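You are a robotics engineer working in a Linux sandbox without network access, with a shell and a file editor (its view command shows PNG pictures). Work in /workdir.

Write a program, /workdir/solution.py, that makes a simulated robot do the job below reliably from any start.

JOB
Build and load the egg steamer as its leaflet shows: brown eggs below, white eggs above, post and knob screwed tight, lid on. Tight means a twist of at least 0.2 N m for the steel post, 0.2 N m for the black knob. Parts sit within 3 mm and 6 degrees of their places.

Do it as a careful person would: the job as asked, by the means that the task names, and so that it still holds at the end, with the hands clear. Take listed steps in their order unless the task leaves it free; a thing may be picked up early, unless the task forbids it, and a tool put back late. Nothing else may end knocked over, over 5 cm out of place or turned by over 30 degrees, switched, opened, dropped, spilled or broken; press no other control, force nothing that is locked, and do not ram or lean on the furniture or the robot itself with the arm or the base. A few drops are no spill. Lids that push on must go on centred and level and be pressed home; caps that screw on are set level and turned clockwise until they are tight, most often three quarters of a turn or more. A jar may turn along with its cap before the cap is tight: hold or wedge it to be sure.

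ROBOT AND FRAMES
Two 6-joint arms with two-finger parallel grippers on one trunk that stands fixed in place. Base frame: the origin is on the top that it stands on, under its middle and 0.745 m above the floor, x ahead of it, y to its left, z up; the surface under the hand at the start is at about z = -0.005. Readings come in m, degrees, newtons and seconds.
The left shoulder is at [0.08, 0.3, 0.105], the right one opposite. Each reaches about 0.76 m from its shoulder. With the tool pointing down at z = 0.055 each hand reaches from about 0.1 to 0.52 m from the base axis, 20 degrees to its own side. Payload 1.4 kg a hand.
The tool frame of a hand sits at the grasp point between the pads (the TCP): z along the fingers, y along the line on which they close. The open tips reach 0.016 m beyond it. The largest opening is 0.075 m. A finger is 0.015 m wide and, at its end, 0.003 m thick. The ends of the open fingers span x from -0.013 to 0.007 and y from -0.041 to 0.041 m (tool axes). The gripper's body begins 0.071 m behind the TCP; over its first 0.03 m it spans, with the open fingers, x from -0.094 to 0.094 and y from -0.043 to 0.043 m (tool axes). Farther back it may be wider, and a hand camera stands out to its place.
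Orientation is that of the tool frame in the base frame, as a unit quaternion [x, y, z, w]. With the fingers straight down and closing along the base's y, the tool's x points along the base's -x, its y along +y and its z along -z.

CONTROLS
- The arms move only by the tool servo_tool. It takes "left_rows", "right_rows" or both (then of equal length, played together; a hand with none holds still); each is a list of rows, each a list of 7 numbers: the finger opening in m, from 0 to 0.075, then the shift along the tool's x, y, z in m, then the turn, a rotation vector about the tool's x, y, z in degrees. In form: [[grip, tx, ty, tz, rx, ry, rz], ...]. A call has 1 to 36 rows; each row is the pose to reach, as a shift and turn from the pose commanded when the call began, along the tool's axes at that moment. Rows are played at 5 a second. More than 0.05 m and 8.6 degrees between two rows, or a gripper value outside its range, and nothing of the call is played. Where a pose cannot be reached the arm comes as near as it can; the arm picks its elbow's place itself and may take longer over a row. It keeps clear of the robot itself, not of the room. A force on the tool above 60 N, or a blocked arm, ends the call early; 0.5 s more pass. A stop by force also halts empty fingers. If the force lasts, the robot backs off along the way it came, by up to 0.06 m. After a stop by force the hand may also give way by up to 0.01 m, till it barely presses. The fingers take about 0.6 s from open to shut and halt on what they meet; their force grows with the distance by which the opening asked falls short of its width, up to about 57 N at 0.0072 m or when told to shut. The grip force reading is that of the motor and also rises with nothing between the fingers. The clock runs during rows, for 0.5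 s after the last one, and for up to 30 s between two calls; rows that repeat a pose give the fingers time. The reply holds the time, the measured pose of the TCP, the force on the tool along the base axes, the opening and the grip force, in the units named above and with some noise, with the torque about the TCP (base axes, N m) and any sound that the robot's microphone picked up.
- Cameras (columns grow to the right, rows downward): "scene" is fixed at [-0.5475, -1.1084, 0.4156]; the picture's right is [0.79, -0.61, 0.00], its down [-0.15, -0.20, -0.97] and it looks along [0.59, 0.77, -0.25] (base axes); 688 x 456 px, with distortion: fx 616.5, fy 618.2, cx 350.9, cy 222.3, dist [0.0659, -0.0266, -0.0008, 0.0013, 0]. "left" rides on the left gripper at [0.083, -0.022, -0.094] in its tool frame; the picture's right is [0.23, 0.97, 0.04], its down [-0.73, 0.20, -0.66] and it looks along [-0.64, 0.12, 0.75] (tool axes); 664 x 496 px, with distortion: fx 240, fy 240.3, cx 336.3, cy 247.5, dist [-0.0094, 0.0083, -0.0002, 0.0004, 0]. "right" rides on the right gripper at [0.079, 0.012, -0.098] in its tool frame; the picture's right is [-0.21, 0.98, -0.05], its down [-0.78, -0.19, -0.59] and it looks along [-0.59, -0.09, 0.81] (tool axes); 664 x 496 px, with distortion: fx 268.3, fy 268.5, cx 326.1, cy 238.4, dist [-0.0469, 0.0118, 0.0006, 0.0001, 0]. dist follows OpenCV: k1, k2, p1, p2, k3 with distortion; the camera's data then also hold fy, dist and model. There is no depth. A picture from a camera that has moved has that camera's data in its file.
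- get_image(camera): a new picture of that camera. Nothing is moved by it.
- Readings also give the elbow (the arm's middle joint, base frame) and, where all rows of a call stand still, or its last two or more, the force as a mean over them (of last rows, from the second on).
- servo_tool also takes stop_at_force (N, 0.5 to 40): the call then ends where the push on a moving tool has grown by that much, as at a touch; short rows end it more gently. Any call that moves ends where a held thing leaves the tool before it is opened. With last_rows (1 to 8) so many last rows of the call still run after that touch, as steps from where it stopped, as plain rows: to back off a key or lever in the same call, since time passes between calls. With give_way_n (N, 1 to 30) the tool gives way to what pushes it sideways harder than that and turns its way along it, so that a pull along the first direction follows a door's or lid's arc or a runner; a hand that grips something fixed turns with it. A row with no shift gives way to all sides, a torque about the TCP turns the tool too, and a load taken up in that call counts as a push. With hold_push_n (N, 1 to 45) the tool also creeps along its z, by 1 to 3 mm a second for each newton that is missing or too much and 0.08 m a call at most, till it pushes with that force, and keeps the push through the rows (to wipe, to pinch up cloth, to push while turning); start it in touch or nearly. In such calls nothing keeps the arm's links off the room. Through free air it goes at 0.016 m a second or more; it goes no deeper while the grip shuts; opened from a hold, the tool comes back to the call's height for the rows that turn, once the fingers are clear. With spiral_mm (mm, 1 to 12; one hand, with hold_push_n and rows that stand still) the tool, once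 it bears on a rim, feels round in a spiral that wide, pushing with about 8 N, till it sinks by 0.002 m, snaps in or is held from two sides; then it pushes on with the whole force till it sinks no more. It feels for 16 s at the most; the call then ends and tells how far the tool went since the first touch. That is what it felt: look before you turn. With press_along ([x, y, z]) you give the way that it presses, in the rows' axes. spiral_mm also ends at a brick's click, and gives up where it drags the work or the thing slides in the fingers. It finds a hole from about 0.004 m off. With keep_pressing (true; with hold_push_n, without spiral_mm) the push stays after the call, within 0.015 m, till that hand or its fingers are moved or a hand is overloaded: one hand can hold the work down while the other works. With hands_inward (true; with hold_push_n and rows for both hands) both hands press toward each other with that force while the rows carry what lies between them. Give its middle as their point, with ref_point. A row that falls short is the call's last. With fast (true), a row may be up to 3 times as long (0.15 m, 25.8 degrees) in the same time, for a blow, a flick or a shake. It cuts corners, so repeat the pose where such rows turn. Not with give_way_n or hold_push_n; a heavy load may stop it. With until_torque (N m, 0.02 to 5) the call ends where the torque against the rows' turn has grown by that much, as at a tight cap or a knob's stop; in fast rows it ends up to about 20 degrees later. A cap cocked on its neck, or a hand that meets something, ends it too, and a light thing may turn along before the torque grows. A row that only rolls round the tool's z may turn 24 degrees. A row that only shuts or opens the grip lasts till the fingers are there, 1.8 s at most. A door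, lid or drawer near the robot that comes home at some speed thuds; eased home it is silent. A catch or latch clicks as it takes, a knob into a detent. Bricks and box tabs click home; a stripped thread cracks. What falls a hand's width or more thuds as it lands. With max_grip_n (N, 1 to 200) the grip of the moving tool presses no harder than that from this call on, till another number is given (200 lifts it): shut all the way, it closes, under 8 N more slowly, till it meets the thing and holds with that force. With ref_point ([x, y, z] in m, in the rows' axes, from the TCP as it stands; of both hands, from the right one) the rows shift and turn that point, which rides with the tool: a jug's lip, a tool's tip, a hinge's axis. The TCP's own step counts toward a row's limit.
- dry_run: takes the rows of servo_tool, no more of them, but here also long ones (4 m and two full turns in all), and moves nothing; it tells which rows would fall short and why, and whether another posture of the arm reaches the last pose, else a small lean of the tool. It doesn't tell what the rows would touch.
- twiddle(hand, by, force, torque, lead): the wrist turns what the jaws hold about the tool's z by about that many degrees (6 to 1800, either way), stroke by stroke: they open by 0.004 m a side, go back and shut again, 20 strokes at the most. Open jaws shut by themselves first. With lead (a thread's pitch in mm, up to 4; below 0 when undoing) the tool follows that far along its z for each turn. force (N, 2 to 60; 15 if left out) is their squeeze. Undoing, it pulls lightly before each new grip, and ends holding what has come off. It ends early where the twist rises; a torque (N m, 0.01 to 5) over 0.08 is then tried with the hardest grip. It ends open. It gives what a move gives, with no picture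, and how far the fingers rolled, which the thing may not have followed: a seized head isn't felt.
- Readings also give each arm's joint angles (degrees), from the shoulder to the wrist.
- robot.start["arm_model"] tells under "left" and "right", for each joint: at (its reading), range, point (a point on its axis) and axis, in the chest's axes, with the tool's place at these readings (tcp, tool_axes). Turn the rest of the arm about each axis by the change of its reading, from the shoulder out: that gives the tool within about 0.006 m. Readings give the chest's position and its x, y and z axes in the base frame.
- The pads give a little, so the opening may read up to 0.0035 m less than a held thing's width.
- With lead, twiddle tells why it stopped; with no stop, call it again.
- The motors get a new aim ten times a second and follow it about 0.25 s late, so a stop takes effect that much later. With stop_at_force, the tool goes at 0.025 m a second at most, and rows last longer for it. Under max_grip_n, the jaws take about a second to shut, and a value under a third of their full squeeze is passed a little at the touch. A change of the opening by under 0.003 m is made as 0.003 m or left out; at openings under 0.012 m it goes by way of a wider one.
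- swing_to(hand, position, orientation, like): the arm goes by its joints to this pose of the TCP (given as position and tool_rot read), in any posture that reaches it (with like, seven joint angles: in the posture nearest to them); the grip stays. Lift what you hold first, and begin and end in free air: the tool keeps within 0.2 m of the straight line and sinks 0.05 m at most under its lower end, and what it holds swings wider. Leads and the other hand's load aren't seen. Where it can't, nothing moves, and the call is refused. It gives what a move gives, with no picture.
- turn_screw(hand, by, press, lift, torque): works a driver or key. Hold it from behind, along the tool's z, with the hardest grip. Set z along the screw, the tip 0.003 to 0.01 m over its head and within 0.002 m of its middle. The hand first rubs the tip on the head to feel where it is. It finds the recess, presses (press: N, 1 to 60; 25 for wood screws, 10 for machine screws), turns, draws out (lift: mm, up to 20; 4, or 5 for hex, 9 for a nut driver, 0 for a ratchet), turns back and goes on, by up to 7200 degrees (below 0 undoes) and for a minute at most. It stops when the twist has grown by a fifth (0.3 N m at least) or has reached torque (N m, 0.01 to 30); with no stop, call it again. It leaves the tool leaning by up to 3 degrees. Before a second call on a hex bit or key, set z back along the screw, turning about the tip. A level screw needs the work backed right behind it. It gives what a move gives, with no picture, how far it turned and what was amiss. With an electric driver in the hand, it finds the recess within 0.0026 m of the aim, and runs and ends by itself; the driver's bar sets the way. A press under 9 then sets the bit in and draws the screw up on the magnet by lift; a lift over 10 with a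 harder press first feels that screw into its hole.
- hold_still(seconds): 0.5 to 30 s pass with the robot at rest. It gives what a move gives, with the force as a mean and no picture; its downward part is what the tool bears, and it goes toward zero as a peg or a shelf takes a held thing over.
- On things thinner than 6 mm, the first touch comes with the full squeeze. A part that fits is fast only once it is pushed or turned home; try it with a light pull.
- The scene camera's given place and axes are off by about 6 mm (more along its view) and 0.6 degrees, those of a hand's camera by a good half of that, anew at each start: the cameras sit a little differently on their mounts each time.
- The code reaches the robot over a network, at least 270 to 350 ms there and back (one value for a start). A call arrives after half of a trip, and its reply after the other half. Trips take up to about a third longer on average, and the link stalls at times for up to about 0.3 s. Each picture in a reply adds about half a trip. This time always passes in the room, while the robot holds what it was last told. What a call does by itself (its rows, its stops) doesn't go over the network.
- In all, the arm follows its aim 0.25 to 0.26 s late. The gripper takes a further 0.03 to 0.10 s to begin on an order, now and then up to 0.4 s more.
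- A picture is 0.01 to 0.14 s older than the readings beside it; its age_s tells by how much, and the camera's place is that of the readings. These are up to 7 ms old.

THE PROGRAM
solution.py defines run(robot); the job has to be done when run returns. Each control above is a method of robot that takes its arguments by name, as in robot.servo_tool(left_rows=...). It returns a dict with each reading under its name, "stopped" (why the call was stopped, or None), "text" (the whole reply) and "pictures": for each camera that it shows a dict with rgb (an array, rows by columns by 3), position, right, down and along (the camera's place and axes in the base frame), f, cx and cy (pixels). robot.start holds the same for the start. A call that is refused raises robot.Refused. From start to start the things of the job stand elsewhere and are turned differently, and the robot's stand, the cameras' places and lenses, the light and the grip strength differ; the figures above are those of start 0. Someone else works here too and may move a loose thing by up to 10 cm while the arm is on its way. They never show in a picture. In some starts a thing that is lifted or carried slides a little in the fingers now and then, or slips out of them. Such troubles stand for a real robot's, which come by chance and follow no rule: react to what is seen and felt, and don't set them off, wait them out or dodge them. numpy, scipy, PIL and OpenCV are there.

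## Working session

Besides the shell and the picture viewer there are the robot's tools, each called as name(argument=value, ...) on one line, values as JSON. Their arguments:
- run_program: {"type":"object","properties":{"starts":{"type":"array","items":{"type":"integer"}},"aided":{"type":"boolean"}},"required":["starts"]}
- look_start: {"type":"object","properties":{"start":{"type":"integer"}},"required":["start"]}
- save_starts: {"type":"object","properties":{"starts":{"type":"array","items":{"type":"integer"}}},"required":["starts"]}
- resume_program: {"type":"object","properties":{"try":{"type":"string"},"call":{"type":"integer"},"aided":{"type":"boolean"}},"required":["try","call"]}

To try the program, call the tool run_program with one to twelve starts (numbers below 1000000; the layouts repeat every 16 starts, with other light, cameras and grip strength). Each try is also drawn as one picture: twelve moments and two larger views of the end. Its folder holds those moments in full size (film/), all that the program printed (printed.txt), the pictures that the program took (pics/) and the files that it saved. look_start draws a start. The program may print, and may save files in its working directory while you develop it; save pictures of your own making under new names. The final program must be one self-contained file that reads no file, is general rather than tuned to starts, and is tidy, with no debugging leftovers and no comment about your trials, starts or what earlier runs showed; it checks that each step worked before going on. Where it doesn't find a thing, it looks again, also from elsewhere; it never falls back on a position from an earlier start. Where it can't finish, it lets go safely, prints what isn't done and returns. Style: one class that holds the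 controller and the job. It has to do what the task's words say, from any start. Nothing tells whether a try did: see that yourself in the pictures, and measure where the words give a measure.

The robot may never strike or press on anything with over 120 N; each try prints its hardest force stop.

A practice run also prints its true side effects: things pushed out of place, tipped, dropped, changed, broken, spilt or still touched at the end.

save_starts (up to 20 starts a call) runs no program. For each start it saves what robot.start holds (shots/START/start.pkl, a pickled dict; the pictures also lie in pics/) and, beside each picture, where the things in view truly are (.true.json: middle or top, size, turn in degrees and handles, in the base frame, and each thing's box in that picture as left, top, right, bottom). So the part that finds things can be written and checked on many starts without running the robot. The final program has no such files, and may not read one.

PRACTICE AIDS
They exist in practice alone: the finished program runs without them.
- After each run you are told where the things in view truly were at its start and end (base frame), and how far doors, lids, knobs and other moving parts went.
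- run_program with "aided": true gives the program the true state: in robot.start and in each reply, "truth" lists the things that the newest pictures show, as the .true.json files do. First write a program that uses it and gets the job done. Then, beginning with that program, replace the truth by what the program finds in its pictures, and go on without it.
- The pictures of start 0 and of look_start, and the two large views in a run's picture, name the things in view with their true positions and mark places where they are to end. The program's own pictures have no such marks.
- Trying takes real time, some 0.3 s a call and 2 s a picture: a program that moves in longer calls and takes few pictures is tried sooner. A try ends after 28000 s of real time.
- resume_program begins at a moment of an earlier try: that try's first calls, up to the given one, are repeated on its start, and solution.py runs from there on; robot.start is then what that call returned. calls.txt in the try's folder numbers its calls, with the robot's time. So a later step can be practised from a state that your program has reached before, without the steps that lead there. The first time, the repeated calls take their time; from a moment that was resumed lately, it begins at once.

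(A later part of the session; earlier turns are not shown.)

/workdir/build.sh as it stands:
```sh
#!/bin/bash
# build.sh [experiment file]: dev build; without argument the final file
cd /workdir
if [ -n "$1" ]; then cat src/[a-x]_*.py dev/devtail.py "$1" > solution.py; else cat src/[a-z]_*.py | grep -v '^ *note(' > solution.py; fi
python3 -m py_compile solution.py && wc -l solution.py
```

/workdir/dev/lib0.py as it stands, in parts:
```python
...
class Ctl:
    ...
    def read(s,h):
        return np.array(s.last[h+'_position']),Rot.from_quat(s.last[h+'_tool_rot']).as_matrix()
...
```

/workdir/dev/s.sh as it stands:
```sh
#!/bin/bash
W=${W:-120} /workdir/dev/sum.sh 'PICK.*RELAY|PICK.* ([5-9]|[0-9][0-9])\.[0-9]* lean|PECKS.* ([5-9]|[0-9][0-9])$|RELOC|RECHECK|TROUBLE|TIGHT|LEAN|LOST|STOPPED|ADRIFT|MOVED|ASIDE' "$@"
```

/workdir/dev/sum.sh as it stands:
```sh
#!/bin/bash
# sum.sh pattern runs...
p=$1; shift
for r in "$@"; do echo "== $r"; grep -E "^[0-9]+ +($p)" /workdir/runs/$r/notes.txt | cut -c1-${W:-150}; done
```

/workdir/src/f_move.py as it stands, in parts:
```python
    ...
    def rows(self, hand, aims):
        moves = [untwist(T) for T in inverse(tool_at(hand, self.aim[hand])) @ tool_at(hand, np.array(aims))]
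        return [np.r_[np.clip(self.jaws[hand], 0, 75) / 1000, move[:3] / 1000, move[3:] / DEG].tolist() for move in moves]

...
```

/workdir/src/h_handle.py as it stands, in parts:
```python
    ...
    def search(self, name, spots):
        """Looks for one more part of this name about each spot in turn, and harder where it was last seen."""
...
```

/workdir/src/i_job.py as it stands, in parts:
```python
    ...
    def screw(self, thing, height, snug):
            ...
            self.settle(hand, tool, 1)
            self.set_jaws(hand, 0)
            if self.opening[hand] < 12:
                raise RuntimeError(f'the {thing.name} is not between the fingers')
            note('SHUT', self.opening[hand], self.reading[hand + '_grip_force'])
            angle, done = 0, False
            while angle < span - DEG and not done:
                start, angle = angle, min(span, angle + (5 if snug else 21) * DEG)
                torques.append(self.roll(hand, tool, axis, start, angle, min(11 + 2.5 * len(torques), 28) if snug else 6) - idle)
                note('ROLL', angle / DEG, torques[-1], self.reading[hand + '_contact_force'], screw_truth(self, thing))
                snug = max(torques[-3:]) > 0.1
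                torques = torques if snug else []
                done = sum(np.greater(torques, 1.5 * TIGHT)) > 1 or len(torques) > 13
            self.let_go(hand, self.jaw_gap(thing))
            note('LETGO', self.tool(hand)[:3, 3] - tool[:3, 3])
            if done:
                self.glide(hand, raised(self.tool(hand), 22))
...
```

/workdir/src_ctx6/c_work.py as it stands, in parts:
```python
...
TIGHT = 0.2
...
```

run_program(starts=[63,66,64,65,71,76], aided=true)

```text
start 63: the program ran to its end; ended at 1944 s after 1122 calls; force stops 0; side effects: none; picture: runs/029_start63/film.png
truly, at the start (base frame, m): steamer base middle [0.302, 0.018, 0.022], turned -100.0 degrees; egg rack middle [0.21, -0.15, 0.0], turned -5.0 degrees; glass collar middle [0.434, -0.16, 0.032], turned -174.0 degrees; egg rack middle [0.517, 0.375, 0.0], turned 160.0 degrees; glass lid middle [0.464, 0.033, 0.033], turned 87.0 degrees; brown egg middle [0.145, 0.119, 0.02], turned -137.0 degrees; brown egg middle [0.121, 0.221, 0.02], turned 169.0 degrees; brown egg middle [0.026, 0.174, 0.02], turned 146.0 degrees; white egg middle [0.431, 0.191, 0.02], turned 167.0 degrees; white egg middle [0.166, 0.025, 0.02], turned 148.0 degrees; white egg middle [0.151, 0.343, 0.02], turned 96.0 degrees; steel post middle [0.31, -0.323, 0.002], turned 135.0 degrees; black knob middle [0.191, -0.244, 0.005], turned 131.0 degrees; egg holder middle [0.289, 0.293, 0.0], turned -96.0 degrees; purple topping pot middle [0.324, -0.494, 0.017], turned 75.0 degrees; bamboo turntable middle [0.448, -0.573, 0.008], turned -65.0 degrees
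truly, at the end (base frame, m): steamer base middle [0.303, 0.019, 0.022], turned -105.0 degrees; egg rack middle [0.303, 0.019, 0.104], turned 67.0 degrees; glass collar middle [0.303, 0.018, 0.065], turned -142.0 degrees; egg rack middle [0.303, 0.018, 0.034], turned 78.0 degrees; glass lid middle [0.304, 0.019, 0.139], turned 88.0 degrees; brown egg middle [0.277, -0.01, 0.047], turned 84.0 degrees; white egg middle [0.339, 0.004, 0.117], turned -177.0 degrees; white egg middle [0.273, -0.004, 0.117], turned 70.0 degrees; white egg middle [0.298, 0.057, 0.117], turned 106.0 degrees; steel post middle [0.303, 0.019, 0.082], turned -38.0 degrees; black knob middle [0.303, 0.019, 0.125], turned 10.0 degrees; yellow topping pot middle [0.192, -0.396, 0.017], turned 124.0 degrees; red topping pot middle [0.216, -0.517, 0.017], turned 86.0 degrees; green topping pot middle [0.214, -0.619, 0.017], turned 59.0 degrees; blue topping pot middle [0.281, -0.573, 0.017], turned 64.0 degrees; purple topping pot middle [0.324, -0.494, 0.017], turned 75.0 degrees

start 66: the program ran to its end; ended at 1848 s after 866 calls; force stops 0; side effects: none; picture: runs/029_start66/film.png
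truly, at the start (base frame, m): steamer base middle [0.278, 0.126, 0.028], turned -117.0 degrees; egg rack middle [0.158, -0.081, 0.007], turned 179.0 degrees; glass collar middle [0.483, -0.19, 0.038], turned 110.0 degrees; egg rack middle [0.448, 0.32, 0.007], turned 169.0 degrees; glass lid middle [0.469, 0.134, 0.039], turned -175.0 degrees; brown egg middle [0.197, 0.308, 0.027], turned 178.0 degrees; brown egg middle [0.426, 0.469, 0.027], turned 158.0 degrees; brown egg middle [0.138, 0.193, 0.027], turned 17.0 degrees; white egg middle [0.248, 0.533, 0.027], turned -159.0 degrees; white egg middle [0.318, 0.382, 0.033], turned -96.0 degrees; white egg middle [0.109, 0.432, 0.027], turned 13.0 degrees; steel post middle [0.247, -0.236, 0.009], turned 99.0 degrees; black knob middle [0.097, 0.001, 0.012], turned -34.0 degrees; purple topping pot middle [0.345, -0.342, 0.025], turned 107.0 degrees; egg holder middle [0.285, 0.38, 0.008], turned -86.0 degrees; red topping pot middle [0.308, -0.434, 0.025], turned 81.0 degrees
truly, at the end (base frame, m): steamer base middle [0.281, 0.127, 0.028], turned -124.0 degrees; egg rack middle [0.281, 0.128, 0.107], turned -131.0 degrees; glass collar middle [0.28, 0.127, 0.069], turned 167.0 degrees; egg rack middle [0.28, 0.127, 0.04], turned 116.0 degrees; glass lid middle [0.28, 0.126, 0.14], turned -173.0 degrees; brown egg middle [0.277, 0.09, 0.052], turned -51.0 degrees; white egg middle [0.253, 0.152, 0.12], turned 115.0 degrees; white egg middle [0.315, 0.14, 0.12], turned -118.0 degrees; white egg middle [0.274, 0.092, 0.12], turned -137.0 degrees; black knob middle [0.281, 0.127, 0.127], turned -46.0 degrees; yellow topping pot middle [0.198, -0.343, 0.025], turned 67.0 degrees; green topping pot middle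 [0.213, -0.539, 0.025], turned 53.0 degrees; red topping pot middle [0.308, -0.434, 0.025], turned 81.0 degrees; egg holder middle [0.284, 0.381, 0.008], turned -86.0 degrees; blue topping pot middle [0.32, -0.526, 0.025], turned 36.0 degrees; purple topping pot middle [0.345, -0.342, 0.025], turned 107.0 degrees

start 64: the program ran to its end; ended at 1859 s after 850 calls; force stops 0; side effects: none; picture: runs/029_start64/film.png
truly, at the start (base frame, m): steamer base middle [0.257, -0.12, 0.024], turned -97.0 degrees; egg rack middle [-0.031, -0.42, 0.003], turned 178.0 degrees; glass collar middle [0.385, -0.366, 0.033], turned 71.0 degrees; egg rack middle [0.489, 0.176, 0.003], turned 0.0 degrees; glass lid middle [0.412, -0.139, 0.034], turned -102.0 degrees; brown egg middle [0.289, 0.192, 0.029], turned -137.0 degrees; brown egg middle [0.132, -0.06, 0.022], turned -162.0 degrees; brown egg middle [0.354, 0.253, 0.022], turned 16.0 degrees; white egg middle [0.43, 0.058, 0.022], turned -68.0 degrees; white egg middle [0.135, 0.083, 0.022], turned 117.0 degrees; white egg middle [0.476, -0.052, 0.022], turned 20.0 degrees; steel post middle [0.335, -0.493, 0.005], turned 71.0 degrees; black knob middle [0.251, -0.423, 0.008], turned -108.0 degrees; egg holder middle [0.309, 0.12, 0.004], turned -102.0 degrees; egg steamer leaflet middle [0.637, -0.219, 0.126], turned -102.0 degrees; yellow topping pot middle [0.16, -0.565, 0.02], turned 71.0 degrees
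truly, at the end (base frame, m): steamer base middle [0.257, -0.119, 0.024], turned -97.0 degrees; egg rack middle [0.257, -0.12, 0.035], turned 23.0 degrees; glass collar middle [0.256, -0.119, 0.064], turned 113.0 degrees; egg rack middle [0.256, -0.119, 0.102], turned -109.0 degrees; glass lid middle [0.256, -0.118, 0.134], turned -113.0 degrees; brown egg middle [0.271, -0.153, 0.048], turned 93.0 degrees; white egg middle [0.263, -0.155, 0.114], turned -1.0 degrees; white egg middle [0.284, -0.095, 0.114], turned 64.0 degrees; white egg middle [0.222, -0.108, 0.114], turned -4.0 degrees; black knob middle [0.257, -0.119, 0.122], turned 7.0 degrees; yellow topping pot middle [0.16, -0.565, 0.02], turned 71.0 degrees; red topping pot middle [0.076, -0.626, 0.02], turned 129.0 degrees; purple topping pot middle [0.15, -0.635, 0.02], turned 113.0 degrees; green topping pot middle [0.041, -0.716, 0.02], turned 125.0 degrees; bamboo turntable middle [0.316, -0.667, 0.012], turned -140.0 degrees; blue topping pot middle [0.15, -0.77, 0.02], turned 76.0 degrees

start 65: the program ran to its end; ended at 1901 s after 896 calls; force stops 0; side effects: none; picture: runs/029_start65/film.png
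truly, at the start (base frame, m): steamer base middle [0.244, -0.176, 0.028], turned 5.0 degrees; egg rack middle [0.298, -0.374, 0.004], turned -89.0 degrees; glass collar middle [0.492, -0.154, 0.038], turned 82.0 degrees; egg rack middle [0.454, 0.02, 0.004], turned -90.0 degrees; glass lid middle [0.473, -0.389, 0.039], turned 89.0 degrees; brown egg middle [0.104, 0.091, 0.026], turned -149.0 degrees; brown egg middle [0.131, -0.06, 0.026], turned 70.0 degrees; brown egg middle [0.158, 0.013, 0.026], turned 176.0 degrees; white egg middle [0.488, 0.156, 0.026], turned 115.0 degrees; white egg middle [0.373, 0.252, 0.026], turned 48.0 degrees; white egg middle [0.181, 0.118, 0.026], turned -113.0 degrees; steel post middle [0.242, -0.528, 0.006], turned 135.0 degrees; black knob middle [0.39, -0.527, 0.01], turned 54.0 degrees; egg holder middle [0.292, 0.077, 0.005], turned -88.0 degrees; egg steamer leaflet middle [0.685, -0.158, 0.126], turned -88.0 degrees; purple topping pot middle [0.341, -0.643, 0.021], turned 118.0 degrees
truly, at the end (base frame, m): steamer base middle [0.245, -0.175, 0.028], turned 4.0 degrees; egg rack middle [0.244, -0.175, 0.04], turned -56.0 degrees; glass collar middle [0.244, -0.175, 0.073], turned 85.0 degrees; egg rack middle [0.245, -0.175, 0.114], turned -61.0 degrees; glass lid middle [0.244, -0.176, 0.15], turned 152.0 degrees; brown egg middle [0.211, -0.198, 0.054], turned 171.0 degrees; brown egg middle [0.241, -0.135, 0.054], turned 73.0 degrees; brown egg middle [0.281, -0.193, 0.054], turned 94.0 degrees; white egg middle [0.246, -0.135, 0.128], turned 75.0 degrees; white egg middle [0.28, -0.196, 0.128], turned 10.0 degrees; white egg middle [0.21, -0.194, 0.128], turned -131.0 degrees; steel post middle [0.245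, -0.175, 0.091], turned -139.0 degrees; black knob middle [0.245, -0.175, 0.136], turned 133.0 degrees; yellow topping pot middle [0.231, -0.613, 0.021], turned 81.0 degrees; purple topping pot middle [0.341, -0.643, 0.021], turned 118.0 degrees; red topping pot middle [0.261, -0.753, 0.021], turned 121.0 degrees

start 71: the program ran to its end; ended at 2019 s after 947 calls; force stops 0; side effects: none; picture: runs/029_start71/film.png
truly, at the start (base frame, m): steamer base middle [0.302, 0.025, 0.026], turned -68.0 degrees; egg rack middle [0.227, -0.244, 0.005], turned -88.0 degrees; glass collar middle [0.478, -0.044, 0.035], turned -73.0 degrees; egg rack middle [0.391, 0.25, 0.005], turned -78.0 degrees; glass lid middle [0.472, -0.238, 0.036], turned 95.0 degrees; brown egg middle [0.169, -0.008, 0.024], turned -80.0 degrees; brown egg middle [0.307, 0.38, 0.024], turned -73.0 degrees; brown egg middle [0.1, 0.001, 0.024], turned -144.0 degrees; white egg middle [0.142, 0.388, 0.024], turned -133.0 degrees; white egg middle [0.488, 0.307, 0.024], turned 115.0 degrees; white egg middle [0.478, 0.07, 0.024], turned 73.0 degrees; steel post middle [0.206, -0.112, 0.007], turned -38.0 degrees; black knob middle [0.377, -0.403, 0.01], turned -154.0 degrees; yellow topping pot middle [0.365, -0.461, 0.023], turned 114.0 degrees; egg holder middle [0.233, 0.236, 0.006], turned 106.0 degrees; purple topping pot middle [0.492, -0.458, 0.023], turned 151.0 degrees
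truly, at the end (base frame, m): steamer base middle [0.303, 0.025, 0.026], turned -71.0 degrees; egg rack middle [0.303, 0.025, 0.102], turned -147.0 degrees; glass collar middle [0.303, 0.025, 0.065], turned -95.0 degrees; egg rack middle [0.302, 0.024, 0.037], turned -132.0 degrees; glass lid middle [0.303, 0.025, 0.133], turned 147.0 degrees; brown egg middle [0.336, 0.036, 0.049], turned -11.0 degrees; brown egg middle [0.295, -0.011, 0.049], turned 178.0 degrees; brown egg middle [0.276, 0.048, 0.049], turned 46.0 degrees; white egg middle [0.287, -0.006, 0.113], turned 84.0 degrees; white egg middle [0.338, 0.027, 0.114], turned 143.0 degrees; white egg middle [0.284, 0.055, 0.114], turned 55.0 degrees; steel post middle [0.303, 0.025, 0.081], turned 28.0 degrees; black knob middle [0.303, 0.025, 0.121], turned 100.0 degrees; red topping pot middle [0.323, -0.541, 0.023], turned 157.0 degrees; egg holder middle [0.233, 0.236, 0.006], turned 106.0 degrees; yellow topping pot middle [0.365, -0.461, 0.023], turned 114.0 degrees

start 76: the program ran to its end; ended at 1999 s after 1011 calls; force stops 0; side effects: none; picture: runs/029_start76/film.png
truly, at the start (base frame, m): steamer base middle [0.196, -0.355, 0.026], turned -108.0 degrees; egg rack middle [0.09, -0.556, 0.005], turned -178.0 degrees; glass collar middle [0.347, -0.504, 0.035], turned -180.0 degrees; egg rack middle [0.437, -0.03, 0.005], turned -16.0 degrees; glass lid middle [0.381, -0.225, 0.036], turned 8.0 degrees; brown egg middle [0.407, 0.121, 0.024], turned -22.0 degrees; brown egg middle [0.024, -0.12, 0.024], turned -112.0 degrees; brown egg middle [0.147, -0.099, 0.024], turned -179.0 degrees; white egg middle [0.099, 0.02, 0.024], turned 22.0 degrees; white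 egg middle [0.194, 0.226, 0.024], turned 116.0 degrees; white egg middle [0.202, -0.217, 0.024], turned -21.0 degrees; steel post middle [0.233, -0.519, 0.007], turned -107.0 degrees; black knob middle [0.196, -0.606, 0.01], turned -40.0 degrees; egg steamer leaflet middle [0.609, -0.298, 0.134], turned -96.0 degrees; egg holder middle [0.266, 0.029, 0.005], turned -95.0 degrees
truly, at the end (base frame, m): steamer base middle [0.191, -0.36, 0.026], turned 131.0 degrees; egg rack middle [0.191, -0.36, 0.037], turned 71.0 degrees; glass collar middle [0.191, -0.36, 0.066], turned -180.0 degrees; egg rack middle [0.19, -0.36, 0.103], turned -62.0 degrees; glass lid middle [0.19, -0.36, 0.135], turned -2.0 degrees; brown egg middle [0.184, -0.324, 0.049], turned 104.0 degrees; brown egg middle [0.225, -0.371, 0.049], turned 179.0 degrees; brown egg middle [0.164, -0.384, 0.049], turned 5.0 degrees; white egg middle [0.192, -0.324, 0.115], turned 143.0 degrees; white egg middle [0.158, -0.377, 0.115], turned 46.0 degrees; white egg middle [0.221, -0.38, 0.115], turned -50.0 degrees; steel post middle [0.191, -0.36, 0.082], turned 86.0 degrees; black knob middle [0.191, -0.36, 0.123], turned 118.0 degrees; yellow topping pot middle [0.103, -0.704, 0.022], turned 41.0 degrees; purple topping pot middle [0.222, -0.709, 0.022], turned 31.0 degrees; red topping pot middle [0.086, -0.771, 0.022], turned 51.0 degrees
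```

```bash
cd /workdir; dev/s.sh 029_start63 029_start66 029_start64 029_start65 029_start71 029_start76; ls runs/029_start76 | head -30
```

```text
== 029_start63
234 TIGHT steel post 0.37
550 PICK brown egg left 5.16 lean 8.00 
592 LEAN [3 3 3 4] 1.3/1 2.3/2 0.3/1 ov 582
953 TIGHT black knob 0.32
1086 LEAN [3 4 4 2] 1.1/1 0.6/1 3.0/2 ov 1077
== 029_start66
228 TIGHT steel post 0.31
341 LEAN [1 3 4 4] 0.7/1 1.3/2 0.7/1 ov 329
409 RELOCATE black knob [96.85  0.9  11.26] 0
453 PECKS black knob 7
711 TIGHT black knob 0.35
829 LEAN [1 4 3 4] 1.2/1 0.2/0 0.7/0 ov 821
== 029_start64
70 PICK steel post right 4.39 lean 90.00 RELAY
265 TIGHT steel post 0.38
375 LEAN [3 4 2 4] 1.1/0 1.3/2 0.4/1 ov 365
477 RECHECK black knob 0.65 ov 465 ov 477
666 TIGHT black knob 0.31
750 MOVED white egg [0.265, -0.153, 0.117] [-3. -3. -3.] 13
766 RECHECK white egg 0.72 ov 756 ov 766
781 LEAN [2 4 3 4] 1.2/1 2.2/2 12.9/13 ov 771
820 LEAN [2 4 3 4] 2.4/2 1.7/1 0.8/1 ov 810
== 029_start65
227 TIGHT steel post 0.44
334 MOVED glass collar [0.492, -0.154, 0.038] [-49.  18.   0.] 0
335 LEAN [2 4 3 2] 1.3/1 4.4/4 1.8/1 ov 325
377 LEAN [0 4 4 4] 1.5/1 1.2/1 0.3/1 ov 367
380 RELOCATE glass collar [ 491.32 -154.23   38.21] 0
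479 PECKS black knob 8
690 TIGHT black knob 0.33
801 LEAN [3 4 2 4] 2.0/2 15.2/17 3.7/3 ov 789
863 LEAN [0 4 4 3] 1.5/2 1.6/2 1.6/1 ov 853
== 029_start71
111 PECKS steel post 8
260 TIGHT steel post 0.31
379 LEAN [4 3 4 4] 2.0/2 0.9/1 1.1/1 ov 370
490 RECHECK black knob 0.71 ov 476 ov 490
708 TIGHT black knob 0.38
858 LEAN [2 4 4 4] 1.8/2 2.3/2 4.0/4 ov 851
903 LEAN [1 4 4 4] 2.3/3 0.5/0 2.2/2 ov 894
== 029_start76
72 PICK steel post right 11.65 lean 90.00 RELAY
97 MOVED steel post [0.251, -0.167, 0.007] [-6. -3. -1.] 92
252 MOVED steamer base [0.194, -0.359, 0.026] [2. 3. 0.] 0
252 MOVED egg rack [0.194, -0.359, 0.037] [2. 3. 0.] 0
252 MOVED steel post [0.194, -0.359, 0.084] [2. 3. 0.] 0
387 TIGHT steel post 0.26
511 LEAN [3 4 3 4] 1.0/1 1.2/1 1.8/2 ov 500
855 MOVED brown egg [0.226, -0.366, 0.049] [ 0. -5.  0.] 5
862 MOVED glass collar [0.192, -0.363, 0.066] [-2.  3.  0.] 0
862 MOVED brown egg [0.227, -0.374, 0.049] [-2.  3.  0.] 5
866 TIGHT black knob 0.31
978 LEAN [2 3 3 4] 1.0/2 1.7/1 1.0/1 ov 968
calls.txt
film
film.png
job_01_c42_t124.7.pkl
job_02_c72_t174.8.pkl
job_03_c130_t291.8.pkl
job_04_c388_t738.3.pkl
job_05_c402_t789.9.pkl
job_06_c432_t854.4.pkl
job_07_c467_t924.9.pkl
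job_08_c497_t985.0.pkl
job_09_c512_t1039.8.pkl
job_10_c546_t1101.4.pkl
job_11_c581_t1164.7.pkl
job_12_c610_t1213.7.pkl
job_13_c867_t1681.3.pkl
job_14_c876_t1711.6.pkl
job_15_c903_t1766.3.pkl
job_16_c937_t1837.5.pkl
job_17_c966_t1898.8.pkl
job_18_c979_t1943.4.pkl
job_19_c1007_t1990.4.pkl
notes.txt
ov
pics
printed.txt
solution.py
st
```

View /workdir/runs/029_start76/film.png

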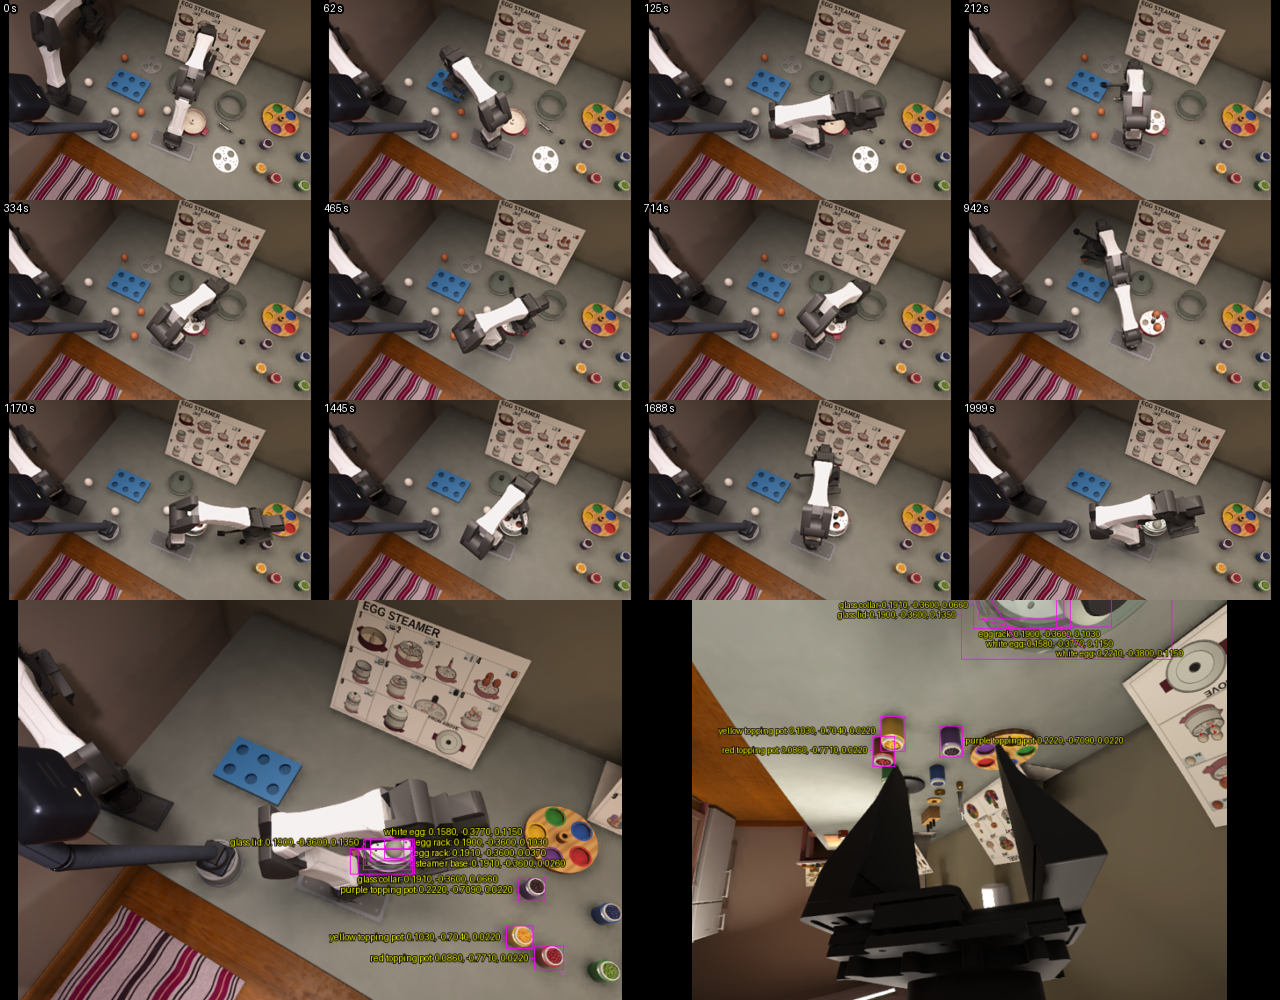

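```bash
cd /workdir && grep -E "STROKE|IDLE|ROLL|SHUT" runs/029_start76/notes.txt | awk '$1>215 && $1<390 || /STROKE|IDLE/' | cut -c1-130
```

```text
130 STROKE right 96.00 0.00
138 IDLE 0.03
220 SHUT 16.00 53.30
221 ROLL 21.00 0.01 [2.8, -1.1, 6.6] ('rel', 260.0, 'z', 47.0, 'base', [196.0, -356.0], -111.0)
222 ROLL 42.00 0.04 [2.6, 0.7, 6.7] ('rel', 239.0, 'z', 47.0, 'base', [196.0, -356.0], -111.0)
223 ROLL 63.00 0.02 [4.4, -1.0, 5.2] ('rel', 218.0, 'z', 47.0, 'base', [196.0, -356.0], -111.0)
224 ROLL 84.00 0.06 [3.1, 1.2, 5.5] ('rel', 198.0, 'z', 47.0, 'base', [196.0, -356.0], -111.0)
225 ROLL 96.00 0.05 [3.9, -0.9, 5.9] ('rel', 185.0, 'z', 47.0, 'base', [196.0, -356.0], -111.0)
231 SHUT 16.00 52.70
232 ROLL 21.00 0.04 [1.1, -1.0, 3.7] ('rel', 166.0, 'z', 47.0, 'base', [197.0, -356.0], -112.0)
233 ROLL 42.00 0.05 [2.2, -1.7, 3.9] ('rel', 144.0, 'z', 47.0, 'base', [197.0, -356.0], -112.0)
234 ROLL 63.00 0.03 [1.9, -0.6, 4.7] ('rel', 123.0, 'z', 47.0, 'base', [197.0, -356.0], -112.0)
235 ROLL 84.00 0.02 [0.7, 0.1, 3.2] ('rel', 102.0, 'z', 47.0, 'base', [197.0, -356.0], -112.0)
236 ROLL 96.00 0.03 [2.0, -0.2, 2.8] ('rel', 90.0, 'z', 47.0, 'base', [197.0, -356.0], -112.0)
242 SHUT 16.00 53.30
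243 ROLL 21.00 0.03 [2.6, 1.2, 4.4] ('rel', 70.0, 'z', 47.0, 'base', [197.0, -357.0], -113.0)
244 ROLL 42.00 0.04 [3.2, -0.8, 4.9] ('rel', 49.0, 'z', 47.0, 'base', [196.0, -358.0], -113.0)
245 ROLL 63.00 0.08 [4.0, 0.0, 5.0] ('rel', 28.0, 'z', 47.0, 'base', [196.0, -358.0], -113.0)
246 ROLL 84.00 0.07 [3.0, 0.0, 3.8] ('rel', 8.0, 'z', 47.0, 'base', [194.0, -359.0], -114.0)
247 ROLL 96.00 0.02 [1.7, -1.9, 4.6] ('rel', 355.0, 'z', 47.0, 'base', [194.0, -359.0], -114.0)
252 SHUT 16.00 52.70
253 ROLL 21.00 0.04 [1.7, 1.8, 5.2] ('rel', 336.0, 'z', 46.0, 'base', [197.0, -357.0], -115.0)
254 ROLL 42.00 0.06 [5.2, -0.7, 6.0] ('rel', 316.0, 'z', 46.0, 'base', [197.0, -357.0], -115.0)
255 ROLL 63.00 0.03 [3.5, 0.1, 7.6] ('rel', 295.0, 'z', 46.0, 'base', [196.0, -358.0], -115.0)
256 ROLL 84.00 0.02 [2.4, -2.5, 6.8] ('rel', 275.0, 'z', 46.0, 'base', [195.0, -358.0], -116.0)
257 ROLL 96.00 0.01 [2.7, 0.3, 6.4] ('rel', 263.0, 'z', 46.0, 'base', [195.0, -358.0], -116.0)
263 SHUT 16.00 52.80
264 ROLL 21.00 0.03 [3.4, 0.7, 8.0] ('rel', 244.0, 'z', 46.0, 'base', [197.0, -357.0], -116.0)
265 ROLL 42.00 0.04 [1.4, -2.4, 5.5] ('rel', 222.0, 'z', 46.0, 'base', [196.0, -357.0], -116.0)
266 ROLL 63.00 0.02 [2.6, -0.9, 6.8] ('rel', 203.0, 'z', 46.0, 'base', [196.0, -357.0], -117.0)
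267 ROLL 84.00 0.04 [1.7, 0.0, 5.3] ('rel', 182.0, 'z', 46.0, 'base', [196.0, -357.0], -117.0)
268 ROLL 96.00 0.05 [1.2, -0.9, 5.6] ('rel', 169.0, 'z', 46.0, 'base', [195.0, -357.0], -117.0)
276 SHUT 16.00 52.80
277 ROLL 21.00 0.05 [2.6, -0.6, 4.3] ('rel', 149.0, 'z', 46.0, 'base', [196.0, -356.0], -117.0)
278 ROLL 42.00 0.06 [3.5, -0.1, 5.8] ('rel', 128.0, 'z', 46.0, 'base', [196.0, -357.0], -117.0)
279 ROLL 63.00 0.03 [2.4, -0.5, 4.6] ('rel', 107.0, 'z', 46.0, 'base', [196.0, -357.0], -117.0)
280 ROLL 84.00 0.07 [2.3, -1.1, 3.2] ('rel', 87.0, 'z', 46.0, 'base', [194.0, -357.0], -118.0)
281 ROLL 96.00 0.05 [4.0, 0.7, 5.8] ('rel', 75.0, 'z', 46.0, 'base', [194.0, -357.0], -118.0)
287 SHUT 16.00 52.90
288 ROLL 21.00 0.07 [2.6, -2.3, 7.2] ('rel', 55.0, 'z', 46.0, 'base', [195.0, -355.0], -119.0)
289 ROLL 42.00 0.01 [-1.1, -0.9, 3.9] ('rel', 34.0, 'z', 46.0, 'base', [195.0, -355.0], -119.0)
290 ROLL 63.00 0.03 [1.0, -0.3, 5.5] ('rel', 13.0, 'z', 46.0, 'base', [195.0, -356.0], -119.0)
291 ROLL 84.00 0.03 [-0.3, 0.1, 4.9] ('rel', 351.0, 'z', 46.0, 'base', [195.0, -356.0], -119.0)
292 ROLL 96.00 0.06 [0.5, -0.1, 5.3] ('rel', 339.0, 'z', 46.0, 'base', [195.0, -356.0], -119.0)
297 SHUT 16.00 52.50
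298 ROLL 21.00 0.02 [3.6, -0.4, 7.4] ('rel', 319.0, 'z', 45.0, 'base', [195.0, -355.0], -119.0)
299 ROLL 42.00 0.05 [3.7, -0.9, 6.0] ('rel', 298.0, 'z', 45.0, 'base', [196.0, -355.0], -119.0)
300 ROLL 63.00 0.01 [2.7, -2.4, 6.9] ('rel', 277.0, 'z', 45.0, 'base', [196.0, -356.0], -119.0)
301 ROLL 84.00 0.05 [1.3, -1.3, 5.7] ('rel', 256.0, 'z', 45.0, 'base', [196.0, -356.0], -119.0)
302 ROLL 96.00 0.03 [0.1, -0.4, 6.3] ('rel', 245.0, 'z', 45.0, 'base', [196.0, -356.0], -119.0)
307 SHUT 16.00 53.20
308 ROLL 21.00 0.05 [5.1, -0.2, 5.9] ('rel', 226.0, 'z', 45.0, 'base', [197.0, -356.0], -120.0)
309 ROLL 42.00 -0.00 [2.8, -0.9, 5.5] ('rel', 205.0, 'z', 45.0, 'base', [196.0, -357.0], -120.0)
310 ROLL 63.00 -0.00 [2.2, -0.4, 5.1] ('rel', 185.0, 'z', 45.0, 'base', [195.0, -358.0], -121.0)
311 ROLL 84.00 0.04 [4.7, 0.4, 5.9] ('rel', 164.0, 'z', 45.0, 'base', [195.0, -358.0], -121.0)
312 ROLL 96.00 -0.00 [3.7, -0.8, 2.9] ('rel', 152.0, 'z', 45.0, 'base', [195.0, -358.0], -121.0)
317 SHUT 16.00 52.80
318 ROLL 21.00 -0.01 [2.0, -1.1, 6.4] ('rel', 132.0, 'z', 45.0, 'base', [196.0, -357.0], -121.0)
319 ROLL 42.00 0.04 [2.5, 0.0, 4.3] ('rel', 112.0, 'z', 45.0, 'base', [196.0, -358.0], -122.0)
320 ROLL 63.00 0.05 [2.9, 0.4, 3.0] ('rel', 91.0, 'z', 45.0, 'base', [196.0, -359.0], -122.0)
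321 ROLL 84.00 0.05 [2.0, -1.4, 5.1] ('rel', 70.0, 'z', 45.0, 'base', [196.0, -359.0], -122.0)
322 ROLL 96.00 0.02 [2.4, -2.2, 4.8] ('rel', 57.0, 'z', 45.0, 'base', [195.0, -358.0], -122.0)
329 SHUT 16.00 53.00
330 ROLL 21.00 0.06 [0.7, -1.4, 4.0] ('rel', 38.0, 'z', 45.0, 'base', [197.0, -357.0], -123.0)
331 ROLL 42.00 0.02 [1.7, -0.2, 4.2] ('rel', 17.0, 'z', 45.0, 'base', [197.0, -358.0], -123.0)
332 ROLL 63.00 0.06 [4.9, -0.3, 7.5] ('rel', 356.0, 'z', 45.0, 'base', [197.0, -358.0], -124.0)
333 ROLL 84.00 0.11 [2.6, -0.3, 5.1] ('rel', 337.0, 'z', 45.0, 'base', [194.0, -358.0], -126.0)
334 ROLL 89.00 0.11 [2.6, -0.5, 13.0] ('rel', 334.0, 'z', 45.0, 'base', [194.0, -358.0], -127.0)
335 ROLL 94.00 0.23 [2.7, -1.7, 17.4] ('rel', 331.0, 'z', 45.0, 'base', [194.0, -358.0], -129.0)
336 ROLL 96.00 0.21 [2.0, -1.7, 18.8] ('rel', 331.0, 'z', 45.0, 'base', [193.0, -358.0], -130.0)
342 SHUT 15.60 53.40
343 ROLL 5.00 0.18 [1.7, 1.1, 20.5] ('rel', 331.0, 'z', 45.0, 'base', [195.0, -356.0], -131.0)
344 ROLL 10.00 0.24 [-0.1, -0.3, 19.7] ('rel', 330.0, 'z', 45.0, 'base', [195.0, -356.0], -132.0)
345 ROLL 15.00 0.13 [2.1, 0.8, 21.8] ('rel', 330.0, 'z', 45.0, 'base', [195.0, -356.0], -132.0)
346 ROLL 20.00 0.10 [1.2, 1.2, 19.0] ('rel', 330.0, 'z', 45.0, 'base', [195.0, -356.0], -132.0)
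347 ROLL 25.00 0.15 [1.4, 1.3, 19.0] ('rel', 330.0, 'z', 45.0, 'base', [195.0, -356.0], -132.0)
348 ROLL 30.00 0.17 [2.4, 1.0, 18.0] ('rel', 329.0, 'z', 45.0, 'base', [196.0, -357.0], -133.0)
349 ROLL 35.00 0.19 [2.7, 1.4, 17.4] ('rel', 330.0, 'z', 45.0, 'base', [196.0, -359.0], -137.0)
350 ROLL 40.00 0.18 [2.6, 0.1, 18.6] ('rel', 329.0, 'z', 45.0, 'base', [197.0, -359.0], -140.0)
351 ROLL 45.00 0.20 [0.6, 0.7, 17.8] ('rel', 329.0, 'z', 45.0, 'base', [197.0, -359.0], -144.0)
352 ROLL 50.00 0.20 [2.2, 0.7, 17.5] ('rel', 329.0, 'z', 45.0, 'base', [198.0, -361.0], -149.0)
355 STROKE right 96.00 8.00
363 IDLE 0.05
370 SHUT 21.30 53.60
371 ROLL 5.00 0.17 [1.3, -0.6, 10.6] ('rel', 329.0, 'z', 45.0, 'base', [199.0, -361.0], -153.0)
372 ROLL 10.00 0.16 [3.2, -0.6, 11.6] ('rel', 329.0, 'z', 45.0, 'base', [197.0, -362.0], -158.0)
373 ROLL 15.00 0.14 [0.8, 0.2, 12.6] ('rel', 328.0, 'z', 45.0, 'base', [196.0, -360.0], -162.0)
374 ROLL 20.00 0.21 [2.4, 0.1, 17.4] ('rel', 328.0, 'z', 45.0, 'base', [195.0, -360.0], -167.0)
375 ROLL 25.00 0.20 [0.9, 1.9, 18.0] ('rel', 329.0, 'z', 45.0, 'base', [195.0, -361.0], -172.0)
376 ROLL 30.00 0.25 [1.5, -1.0, 21.4] ('rel', 329.0, 'z', 45.0, 'base', [193.0, -360.0], -177.0)
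377 ROLL 35.00 0.21 [0.3, -1.1, 23.4] ('rel', 328.0, 'z', 45.0, 'base', [194.0, -359.0], 179.0)
378 ROLL 40.00 0.25 [1.6, -0.6, 26.3] ('rel', 328.0, 'z', 45.0, 'base', [192.0, -360.0], 174.0)
379 ROLL 45.00 0.28 [0.2, -1.2, 25.3] ('rel', 328.0, 'z', 45.0, 'base', [193.0, -360.0], 169.0)
380 ROLL 50.00 0.24 [1.7, -2.2, 26.3] ('rel', 328.0, 'z', 45.0, 'base', [191.0, -359.0], 164.0)
381 ROLL 55.00 0.24 [0.7, -0.1, 25.4] ('rel', 327.0, 'z', 45.0, 'base', [191.0, -359.0], 160.0)
382 ROLL 60.00 0.22 [-0.3, -0.2, 25.9] ('rel', 327.0, 'z', 45.0, 'base', [191.0, -358.0], 155.0)
383 ROLL 65.00 0.26 [1.9, -2.0, 25.8] ('rel', 327.0, 'z', 45.0, 'base', [191.0, -357.0], 150.0)
384 ROLL 70.00 0.25 [0.7, -1.7, 25.9] ('rel', 327.0, 'z', 45.0, 'base', [190.0, -356.0], 145.0)
610 STROKE right 120.00 8.00
619 IDLE 0.03
```

```bash
cd /workdir && cat > dev/tq.py <<'E'
import sys,re,glob
for r in sys.argv[1:]:
    L=open(r+'/notes.txt').read().splitlines();rows=[];free=[]
    for l in L:
        if ' STROKE' in l: rows.append('|')
        m=re.search(r"ROLL (\S+) (\S+) \[(\S+), (\S+), (\S+)\] (?:\('rel', (\S+), 'z', (\S+), 'base', \[.*\], (\S+)\))?",l)
        if m: rows.append([float(x) if x else 0 for x in m.groups()])
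        if ' TIGHT' in l:
            R=[x for x in rows if x!='|'];k=len(R)-1
            while k>2 and max(x[1] for x in R[k-3:k])>.1:k-=1
            fr=sum(x[1] for x in R[:k])/max(k,1)
            print(r[5:],l.split()[3],'free %.3f:'%fr,' '.join('%d/%dN/%d/%d'%(x[1]*100,x[4],(R[k][5]-x[5]+20)%360-20,(R[k][7]-x[7]+20)%360-20) for x in R[k:]));rows=[]
E
python3 dev/tq.py runs/024_start5* runs/025_start52 runs/026_start5[3469] runs/028* runs/029*
```

```text
024_start51 post free 0.017: 16/2N/0/0 27/10N/2/2 18/11N/2/4 23/12N/2/4 30/13N/2/5 25/13N/4/7 28/16N/4/11 34/17N/5/14 32/16N/5/17
024_start51 knob free -0.001: 13/8N/0/0 10/12N/4/0 13/14N/9/0 23/16N/13/1 22/15N/18/1 25/17N/22/1 33/18N/26/2 30/18N/30/3 32/18N/32/6
024_start57 post free 0.022: 31/3N/0/0 37/11N/0/0
024_start57 knob free 0.013: 22/4N/0/0 26/11N/5/0 35/10N/9/0 41/13N/14/0
024_start58 post free 0.023: 20/6N/0/0 13/11N/0/0 17/13N/0/0 36/12N/0/0 22/12N/0/0 13/11N/0/0 22/10N/0/0 28/12N/0/0 27/13N/0/0 19/16N/0/0 10/16N/0/0 21/17N/0/0 30/17N/0/0 18/18N/0/0 25/13N/0/0 19/12N/0/0 4/11N/0/0 -1/11N/0/0 12/14N/0/0 26/14N/0/0 37/15N/0/0 28/17N/0/0 28/16N/0/0 34/17N/0/0
024_start58 knob free 0.013: 33/4N/0/0 35/10N/0/0
025_start52 post free 0.025: 41/6N/0/0 33/13N/1/0
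025_start52 knob free 0.006: 23/5N/0/0 22/14N/3/0 34/15N/8/0 25/16N/12/0 40/20N/17/0
026_start53 post free 0.025: 21/5N/0/0 32/11N/5/0 44/13N/8/0
026_start53 knob free 0.015: 23/4N/0/0 30/14N/4/0 25/16N/9/0 36/17N/14/0 36/18N/18/0
026_start54 post free 0.012: 13/8N/0/0 13/14N/3/2 19/16N/3/7 28/17N/4/10 22/20N/4/14 30/22N/4/15 19/21N/5/18 27/22N/6/22 19/21N/7/26 23/23N/7/31 21/22N/6/36 21/23N/6/41 27/23N/6/46 26/22N/7/50 14/15N/7/53 15/17N/7/58 22/18N/7/63 23/23N/8/67 32/23N/8/72 27/25N/8/76 32/26N/7/82
026_start54 knob free 0.009: 13/0N/0/0 10/8N/4/1 16/9N/9/1 17/12N/11/4 20/14N/13/7 21/18N/17/7 30/18N/19/10 33/20N/21/13 21/20N/22/17 26/21N/23/21 27/22N/23/25 31/21N/24/29
026_start56 post free 0.011: 25/4N/0/0 28/12N/2/0 35/14N/4/0 34/16N/5/0
026_start56 knob free 0.015: 22/5N/0/0 24/10N/2/1 28/14N/7/1 37/16N/11/2 32/18N/14/3
026_start59 post free 0.010: 19/4N/0/0 19/11N/1/0 28/14N/3/0 22/14N/4/0 12/19N/4/0 8/19N/4/0 18/19N/4/0 25/20N/4/0 17/19N/5/0 11/19N/5/0 11/18N/5/0 21/16N/5/0 28/18N/5/0 23/17N/5/0 1/9N/5/0 27/5N/13/0 38/9N/15/0 59/11N/15/0
026_start59 knob free -0.008: 13/1N/0/0 10/9N/4/0 27/13N/8/0 27/15N/13/0 25/17N/13/0 15/18N/14/0 12/21N/14/0 30/21N/16/0 37/20N/19/0
028_start47 knob free 0.012: 22/2N/0/0 21/12N/2/2 12/13N/4/5 33/16N/6/5 40/22N/8/5
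029_start63 post free -0.004: 24/3N/0/0 37/11N/3/1 38/14N/5/3
029_start63 knob free 0.023: 23/6N/0/0 30/12N/4/0 28/12N/9/0 32/16N/10/1 39/23N/13/1
029_start64 post free 0.038: 16/5N/0/0 26/11N/4/0 38/12N/6/0 41/15N/7/0
029_start64 knob free 0.026: 12/4N/0/0 14/12N/4/0 18/14N/9/0 19/18N/14/0 26/20N/18/0 31/22N/23/0 30/24N/27/0 34/25N/32/0
029_start65 post free 0.019: 28/8N/0/0 28/13N/4/0 46/15N/7/0 44/17N/8/0
029_start65 knob free 0.014: 24/8N/0/0 36/13N/4/0 33/14N/7/1
029_start66 post free 0.024: 28/6N/0/0 31/11N/4/0 56/13N/8/0
029_start66 knob free 0.017: 28/2N/0/0 28/9N/5/0 28/12N/8/1 35/15N/13/1 50/18N/17/1
029_start71 post free 0.009: 19/9N/0/0 21/15N/2/0 22/19N/2/0 25/17N/4/0 32/20N/6/0 25/21N/6/0 21/22N/6/0 10/22N/7/0 25/22N/7/0 22/22N/7/0 19/25N/7/0 22/22N/7/0 28/21N/7/0 31/22N/7/0
029_start71 knob free 0.007: 17/6N/0/0 17/11N/4/0 28/11N/8/1 26/14N/13/1 38/16N/17/1 40/17N/22/1
029_start76 post free 0.037: 11/5N/0/0 11/13N/3/1 23/17N/6/3 21/18N/6/4 18/20N/6/5 24/19N/7/6 13/21N/7/6 10/19N/7/6 15/19N/7/6 17/18N/8/7 19/17N/7/11 18/18N/8/14 20/17N/8/18 20/17N/8/23 17/10N/8/27 16/11N/8/32 14/12N/9/36 21/17N/9/41 20/18N/8/46 25/21N/8/51 21/23N/9/55 25/26N/9/60 28/25N/9/65 24/26N/9/70 24/25N/10/74 22/25N/10/79 26/25N/10/84 25/25N/10/89
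029_start76 knob free 0.045: 19/7N/0/0 19/14N/5/0 21/17N/8/0 26/16N/11/1 26/18N/13/2 24/21N/15/5 35/18N/15/9 27/18N/16/12 24/21N/16/12 31/25N/18/12
```

```bash
cd /workdir && sed -i 's/min(11 + 2.5 \* len(torques), 28)/min(11 + 3 * len(torques), 36)/' src/i_job.py; awk '$1>=455 && $1<=478' runs/029_start64/notes.txt | grep -v "^[0-9]* \(path\|approach\)" | cut -c1-190 | head -50; echo; awk '$1>=735 && $1<=756' runs/029_start64/notes.txt | grep -v "^[0-9]* \(path\)" | grep -v "est \(steamer\|glass\|egg rack\)" | cut -c1-190 | head -70
```

```text
456 PECKS black knob 1
457 glide [0.07 0.06 4.75] dq [-0.17  0.13 -1.2   1.15 -0.32 -0.25] F [0.9, 1.5, 6.7]
457 ONSTUD [ 0.05 -0.1   5.75]
460 glide [ 0.3   0.96 -1.64] dq [ 0.13  0.13  0.26 -0.39  0.01 -0.06] F [-2.4, -1.7, -3.2]
461  sight glass collar 0.30 0.74 0.66 2.06
461  sight glass collar 2.50 0.74 0.66 0.49
461  sight glass collar 8 0.75 0.66 0.30
461  sight egg rack 0.30 0.88 0.84 0.08
461  sight egg rack 2.50 0.88 0.84 0.03
461  sight egg rack 8 0.88 0.84 0.03
461  sight black knob 0.30 0.61 1.00 0.66
461  sight black knob 2.50 0.63 1.00 0.40
461 look right [None, True, None, True, None]
461   est steamer base [ 256.77 -119.83   16.23] z0 -3.6 tilt 0.0 true ([257.0, -119.0, 24.0], 0, -97.0, [-5.0, 53.0])
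461   est glass collar [ 256.78 -119.58   66.16] z0 28.5 tilt 0.1 true ([256.0, -119.0, 64.0], 0, 113.0, [27.0, 102.0])
461   est egg rack [ 255.93 -120.17   34.9 ] z0 29.9 tilt 0.1 true ([257.0, -120.0, 35.0], 0, 23.0, [28.0, 43.0])
461   est egg rack [ 256.81 -120.03  100.71] z0 95.8 tilt 0.0 true ([256.0, -120.0, 102.0], 0, -96.0, [94.0, 109.0])
461   est black knob [ 256.83 -119.87  128.1 ] z0 116.2 tilt 0.3 true ([257.0, -119.0, 127.0], 0, 15.0, [115.0, 140.0])
471 rethink steamer base [0.4  0.35 0.35 0.35]
477 rethink black knob [0.54]
477 RECHECK black knob 0.65 ov 465 ov 477
477 SEAT black knob True [0.02 0.19 5.83] 1.51
478 SAVED 12_c478_t1052.8
478 STEP tightening the knob 1052.80 00:58:46 MB 322 cpu 107.35
478 STROKE right 168.00 0.00

735  sight white egg 0.30 0.98 1.00 0.18
735 look right [True]
735   est white egg [429.3   57.7   22.56] z0 22.6 tilt 0.6 true ([430.0, 58.0, 22.0], 0, -68.0, [-5.0, 49.0])
736 approach [-0.17  0.3  -0.34] dq [ 0.09  0.33 -0.56  0.48  0.12 -0.14] sag [ 0.14  0.75 -0.84  0.25 -0.16 -0.33] F [-3.3, -2.4, 0.4]
737 gripped 40.70 41.27 10.90
738 glide [ 0.17 -1.13 -6.77] dq [-0.13  0.64  0.26 -0.2  -0.16 -0.23] F [-2.1, -1.1, -2.6]
739  sight white egg 0.30 0.90 0.68 0.67
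739 look right [True]
739   est white egg [429.64  56.7   63.39] z0 63.4 tilt 0.7 true ([430.0, 58.0, 63.0], 1, -68.0, [35.0, 90.0])
741  sight white egg 0.30 0.88 0.68 1.42
741  sight glass collar 0.30 0.73 0.66 0.14
741  sight glass collar 2.50 0.72 0.66 0.08
741  sight glass collar 8 0.72 0.66 0.07
741  sight egg rack 0.30 0.22 0.29 3.44
741  sight egg rack 2.50 0.50 0.28 3.15
741  sight egg rack 8 0.50 0.28 0.55
741  sight egg rack 0.30 0.78 0.38 0.74
741  sight egg rack 2.50 0.79 0.38 0.31
741  sight egg rack 8 0.79 0.38 0.28
741  sight white egg 0.30 0.94 0.28 0.34
741 look right [True, None, True, None, True, None, True]
741   est white egg [ 264.67 -154.79  139.73] z0 139.7 tilt 0.3 true ([265.0, -154.0, 139.0], 1, -19.0, [111.0, 166.0])
741   est white egg [283.58 -96.01 115.34] z0 115.3 tilt 0.0 true ([284.0, -95.0, 114.0], 2, 64.0, [86.0, 142.0])
741   est white egg [ 222.14 -107.98  115.26] z0 115.3 tilt 0.0 true ([222.0, -107.0, 114.0], 1, -4.0, [87.0, 141.0])
742 glide [0.36 1.07 0.55] dq [-0.02  0.44 -0.49  0.34 -0.31 -0.14] F [2.6, 0.8, 1.0]
743 approach [ 0.42 -0.2   0.12] dq [ 0.06  0.49 -0.5   0.51  0.19 -0.26] sag [ 0.14  0.75 -0.84  0.25 -0.16 -0.33] F [-1.4, 1.0, 1.0]
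744  sight white egg 0.30 0.77 0.65 0.33
744  sight white egg 2.50 0.76 0.63 0.10
744  sight glass collar 0.30 0.72 0.65 0.90
744  sight glass collar 2.50 0.72 0.65 0.56
744  sight glass collar 8 0.73 0.65 0.49
744  sight egg rack 0.30 0.30 0.30 4.49
744  sight egg rack 2.50 0.59 0.32 3.25
744  sight egg rack 8 0.59 0.32 0.68
744 look right [True, None, True, True, None]
744   est white egg [ 263.58 -155.58  121.29] z0 121.3 tilt 0.6 true ([264.0, -155.0, 120.0], 2, -19.0, [92.0, 148.0])
745 approach [-0.6   0.48 -0.43] dq [ 0.21 -0.27  0.35 -0.43  0.14  0.6 ] sag [ 0.09  0.34 -0.42 -0.19 -0.32 -0.12] F [0.1, 0.5, 1.4]
746 approach [ 0.64 -0.24 -0.46] dq [-0.14  0.21 -0.08  0.04 -0.07 -0.25] sag [-0.09  0.57 -0.71  0.17 -0.44 -0.62] F [-1.8, -0.1, -0.1]
747 approach [0.14 0.08 0.2 ] dq [-0.04  0.37 -0.38  0.38 -0.07 -0.05] sag [ 0.03  0.39 -0.65  0.14 -0.38 -0.41] F [-1.8, 1.0, -0.7]
748 approach [-1.4   0.96  4.61] dq [ 0.2  -0.71 -0.37  0.48 -0.18  0.18] sag [ 0.06  0.08 -0.32 -0.19 -0.32 -0.36] F [-1.8, -0.9, 2.5]
750 MOVED white egg [0.265, -0.153, 0.117] [-3. -3. -3.] 13
751 glide [ 0.3   0.46 -1.29] dq [ 0.01 -0.54  0.84 -0.95 -0.08 -0.08] F [-2.2, -1.1, -2.5]
752  sight glass collar 0.30 0.68 0.69 6.86
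752  sight glass collar 2.50 0.67 0.69 1.17
752  sight glass collar 8 0.67 0.69 0.38
752  sight egg rack 0.30 0.65 0.33 3.02
752  sight egg rack 2.50 0.65 0.33 1.35
752  sight egg rack 8 0.65 0.33 0.53
752  sight white egg 0.30 0.40 1.00 1.30
752  sight white egg 2.50 0.59 0.90 7.44
752 look right [None, True, None, True, None]
752   est white egg [ 263.52 -155.12  118.46] z0 118.5 tilt 0.5 true ([262.0, -156.0, 114.0], 13, -15.0, [81.0, 146.0])
```

```bash
cd /workdir && ./build.sh && grep -n "note(\|traceback\|true_of\|show_view" solution.py; awk 'length>130' solution.py | wc -l; head -30 solution.py; python3 -m pyflakes solution.py 2>&1 | head; cp solution.py dev/final_v1.py
```

```text
2045 solution.py
6
"""Builds and loads the egg steamer. Lengths are in mm and angles in radians unless named otherwise."""
import itertools
import re
import zlib
from types import SimpleNamespace

import cv2
import numpy as np
from scipy import ndimage
from scipy.optimize import linear_sum_assignment
from scipy.spatial.transform import Rotation

DEG = np.pi / 180
X, Y, Z = np.eye(3)
SIDE = {'left': 1, 'right': -1}
OTHER = {'left': 'right', 'right': 'left'}


# ---------------------------------------------------------------- poses and arm geometry

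def unit(v):
    return v / (np.linalg.norm(v, axis=-1, keepdims=True) + 1e-12)


def turn(vector):
    return cv2.Rodrigues(np.asarray(vector, float))[0]


def pose(place=(0, 0, 0), axes=np.eye(3)):
    T = np.zeros(np.shape(place)[:-1] + (4, 4))
python3.13: No module named pyflakes
```

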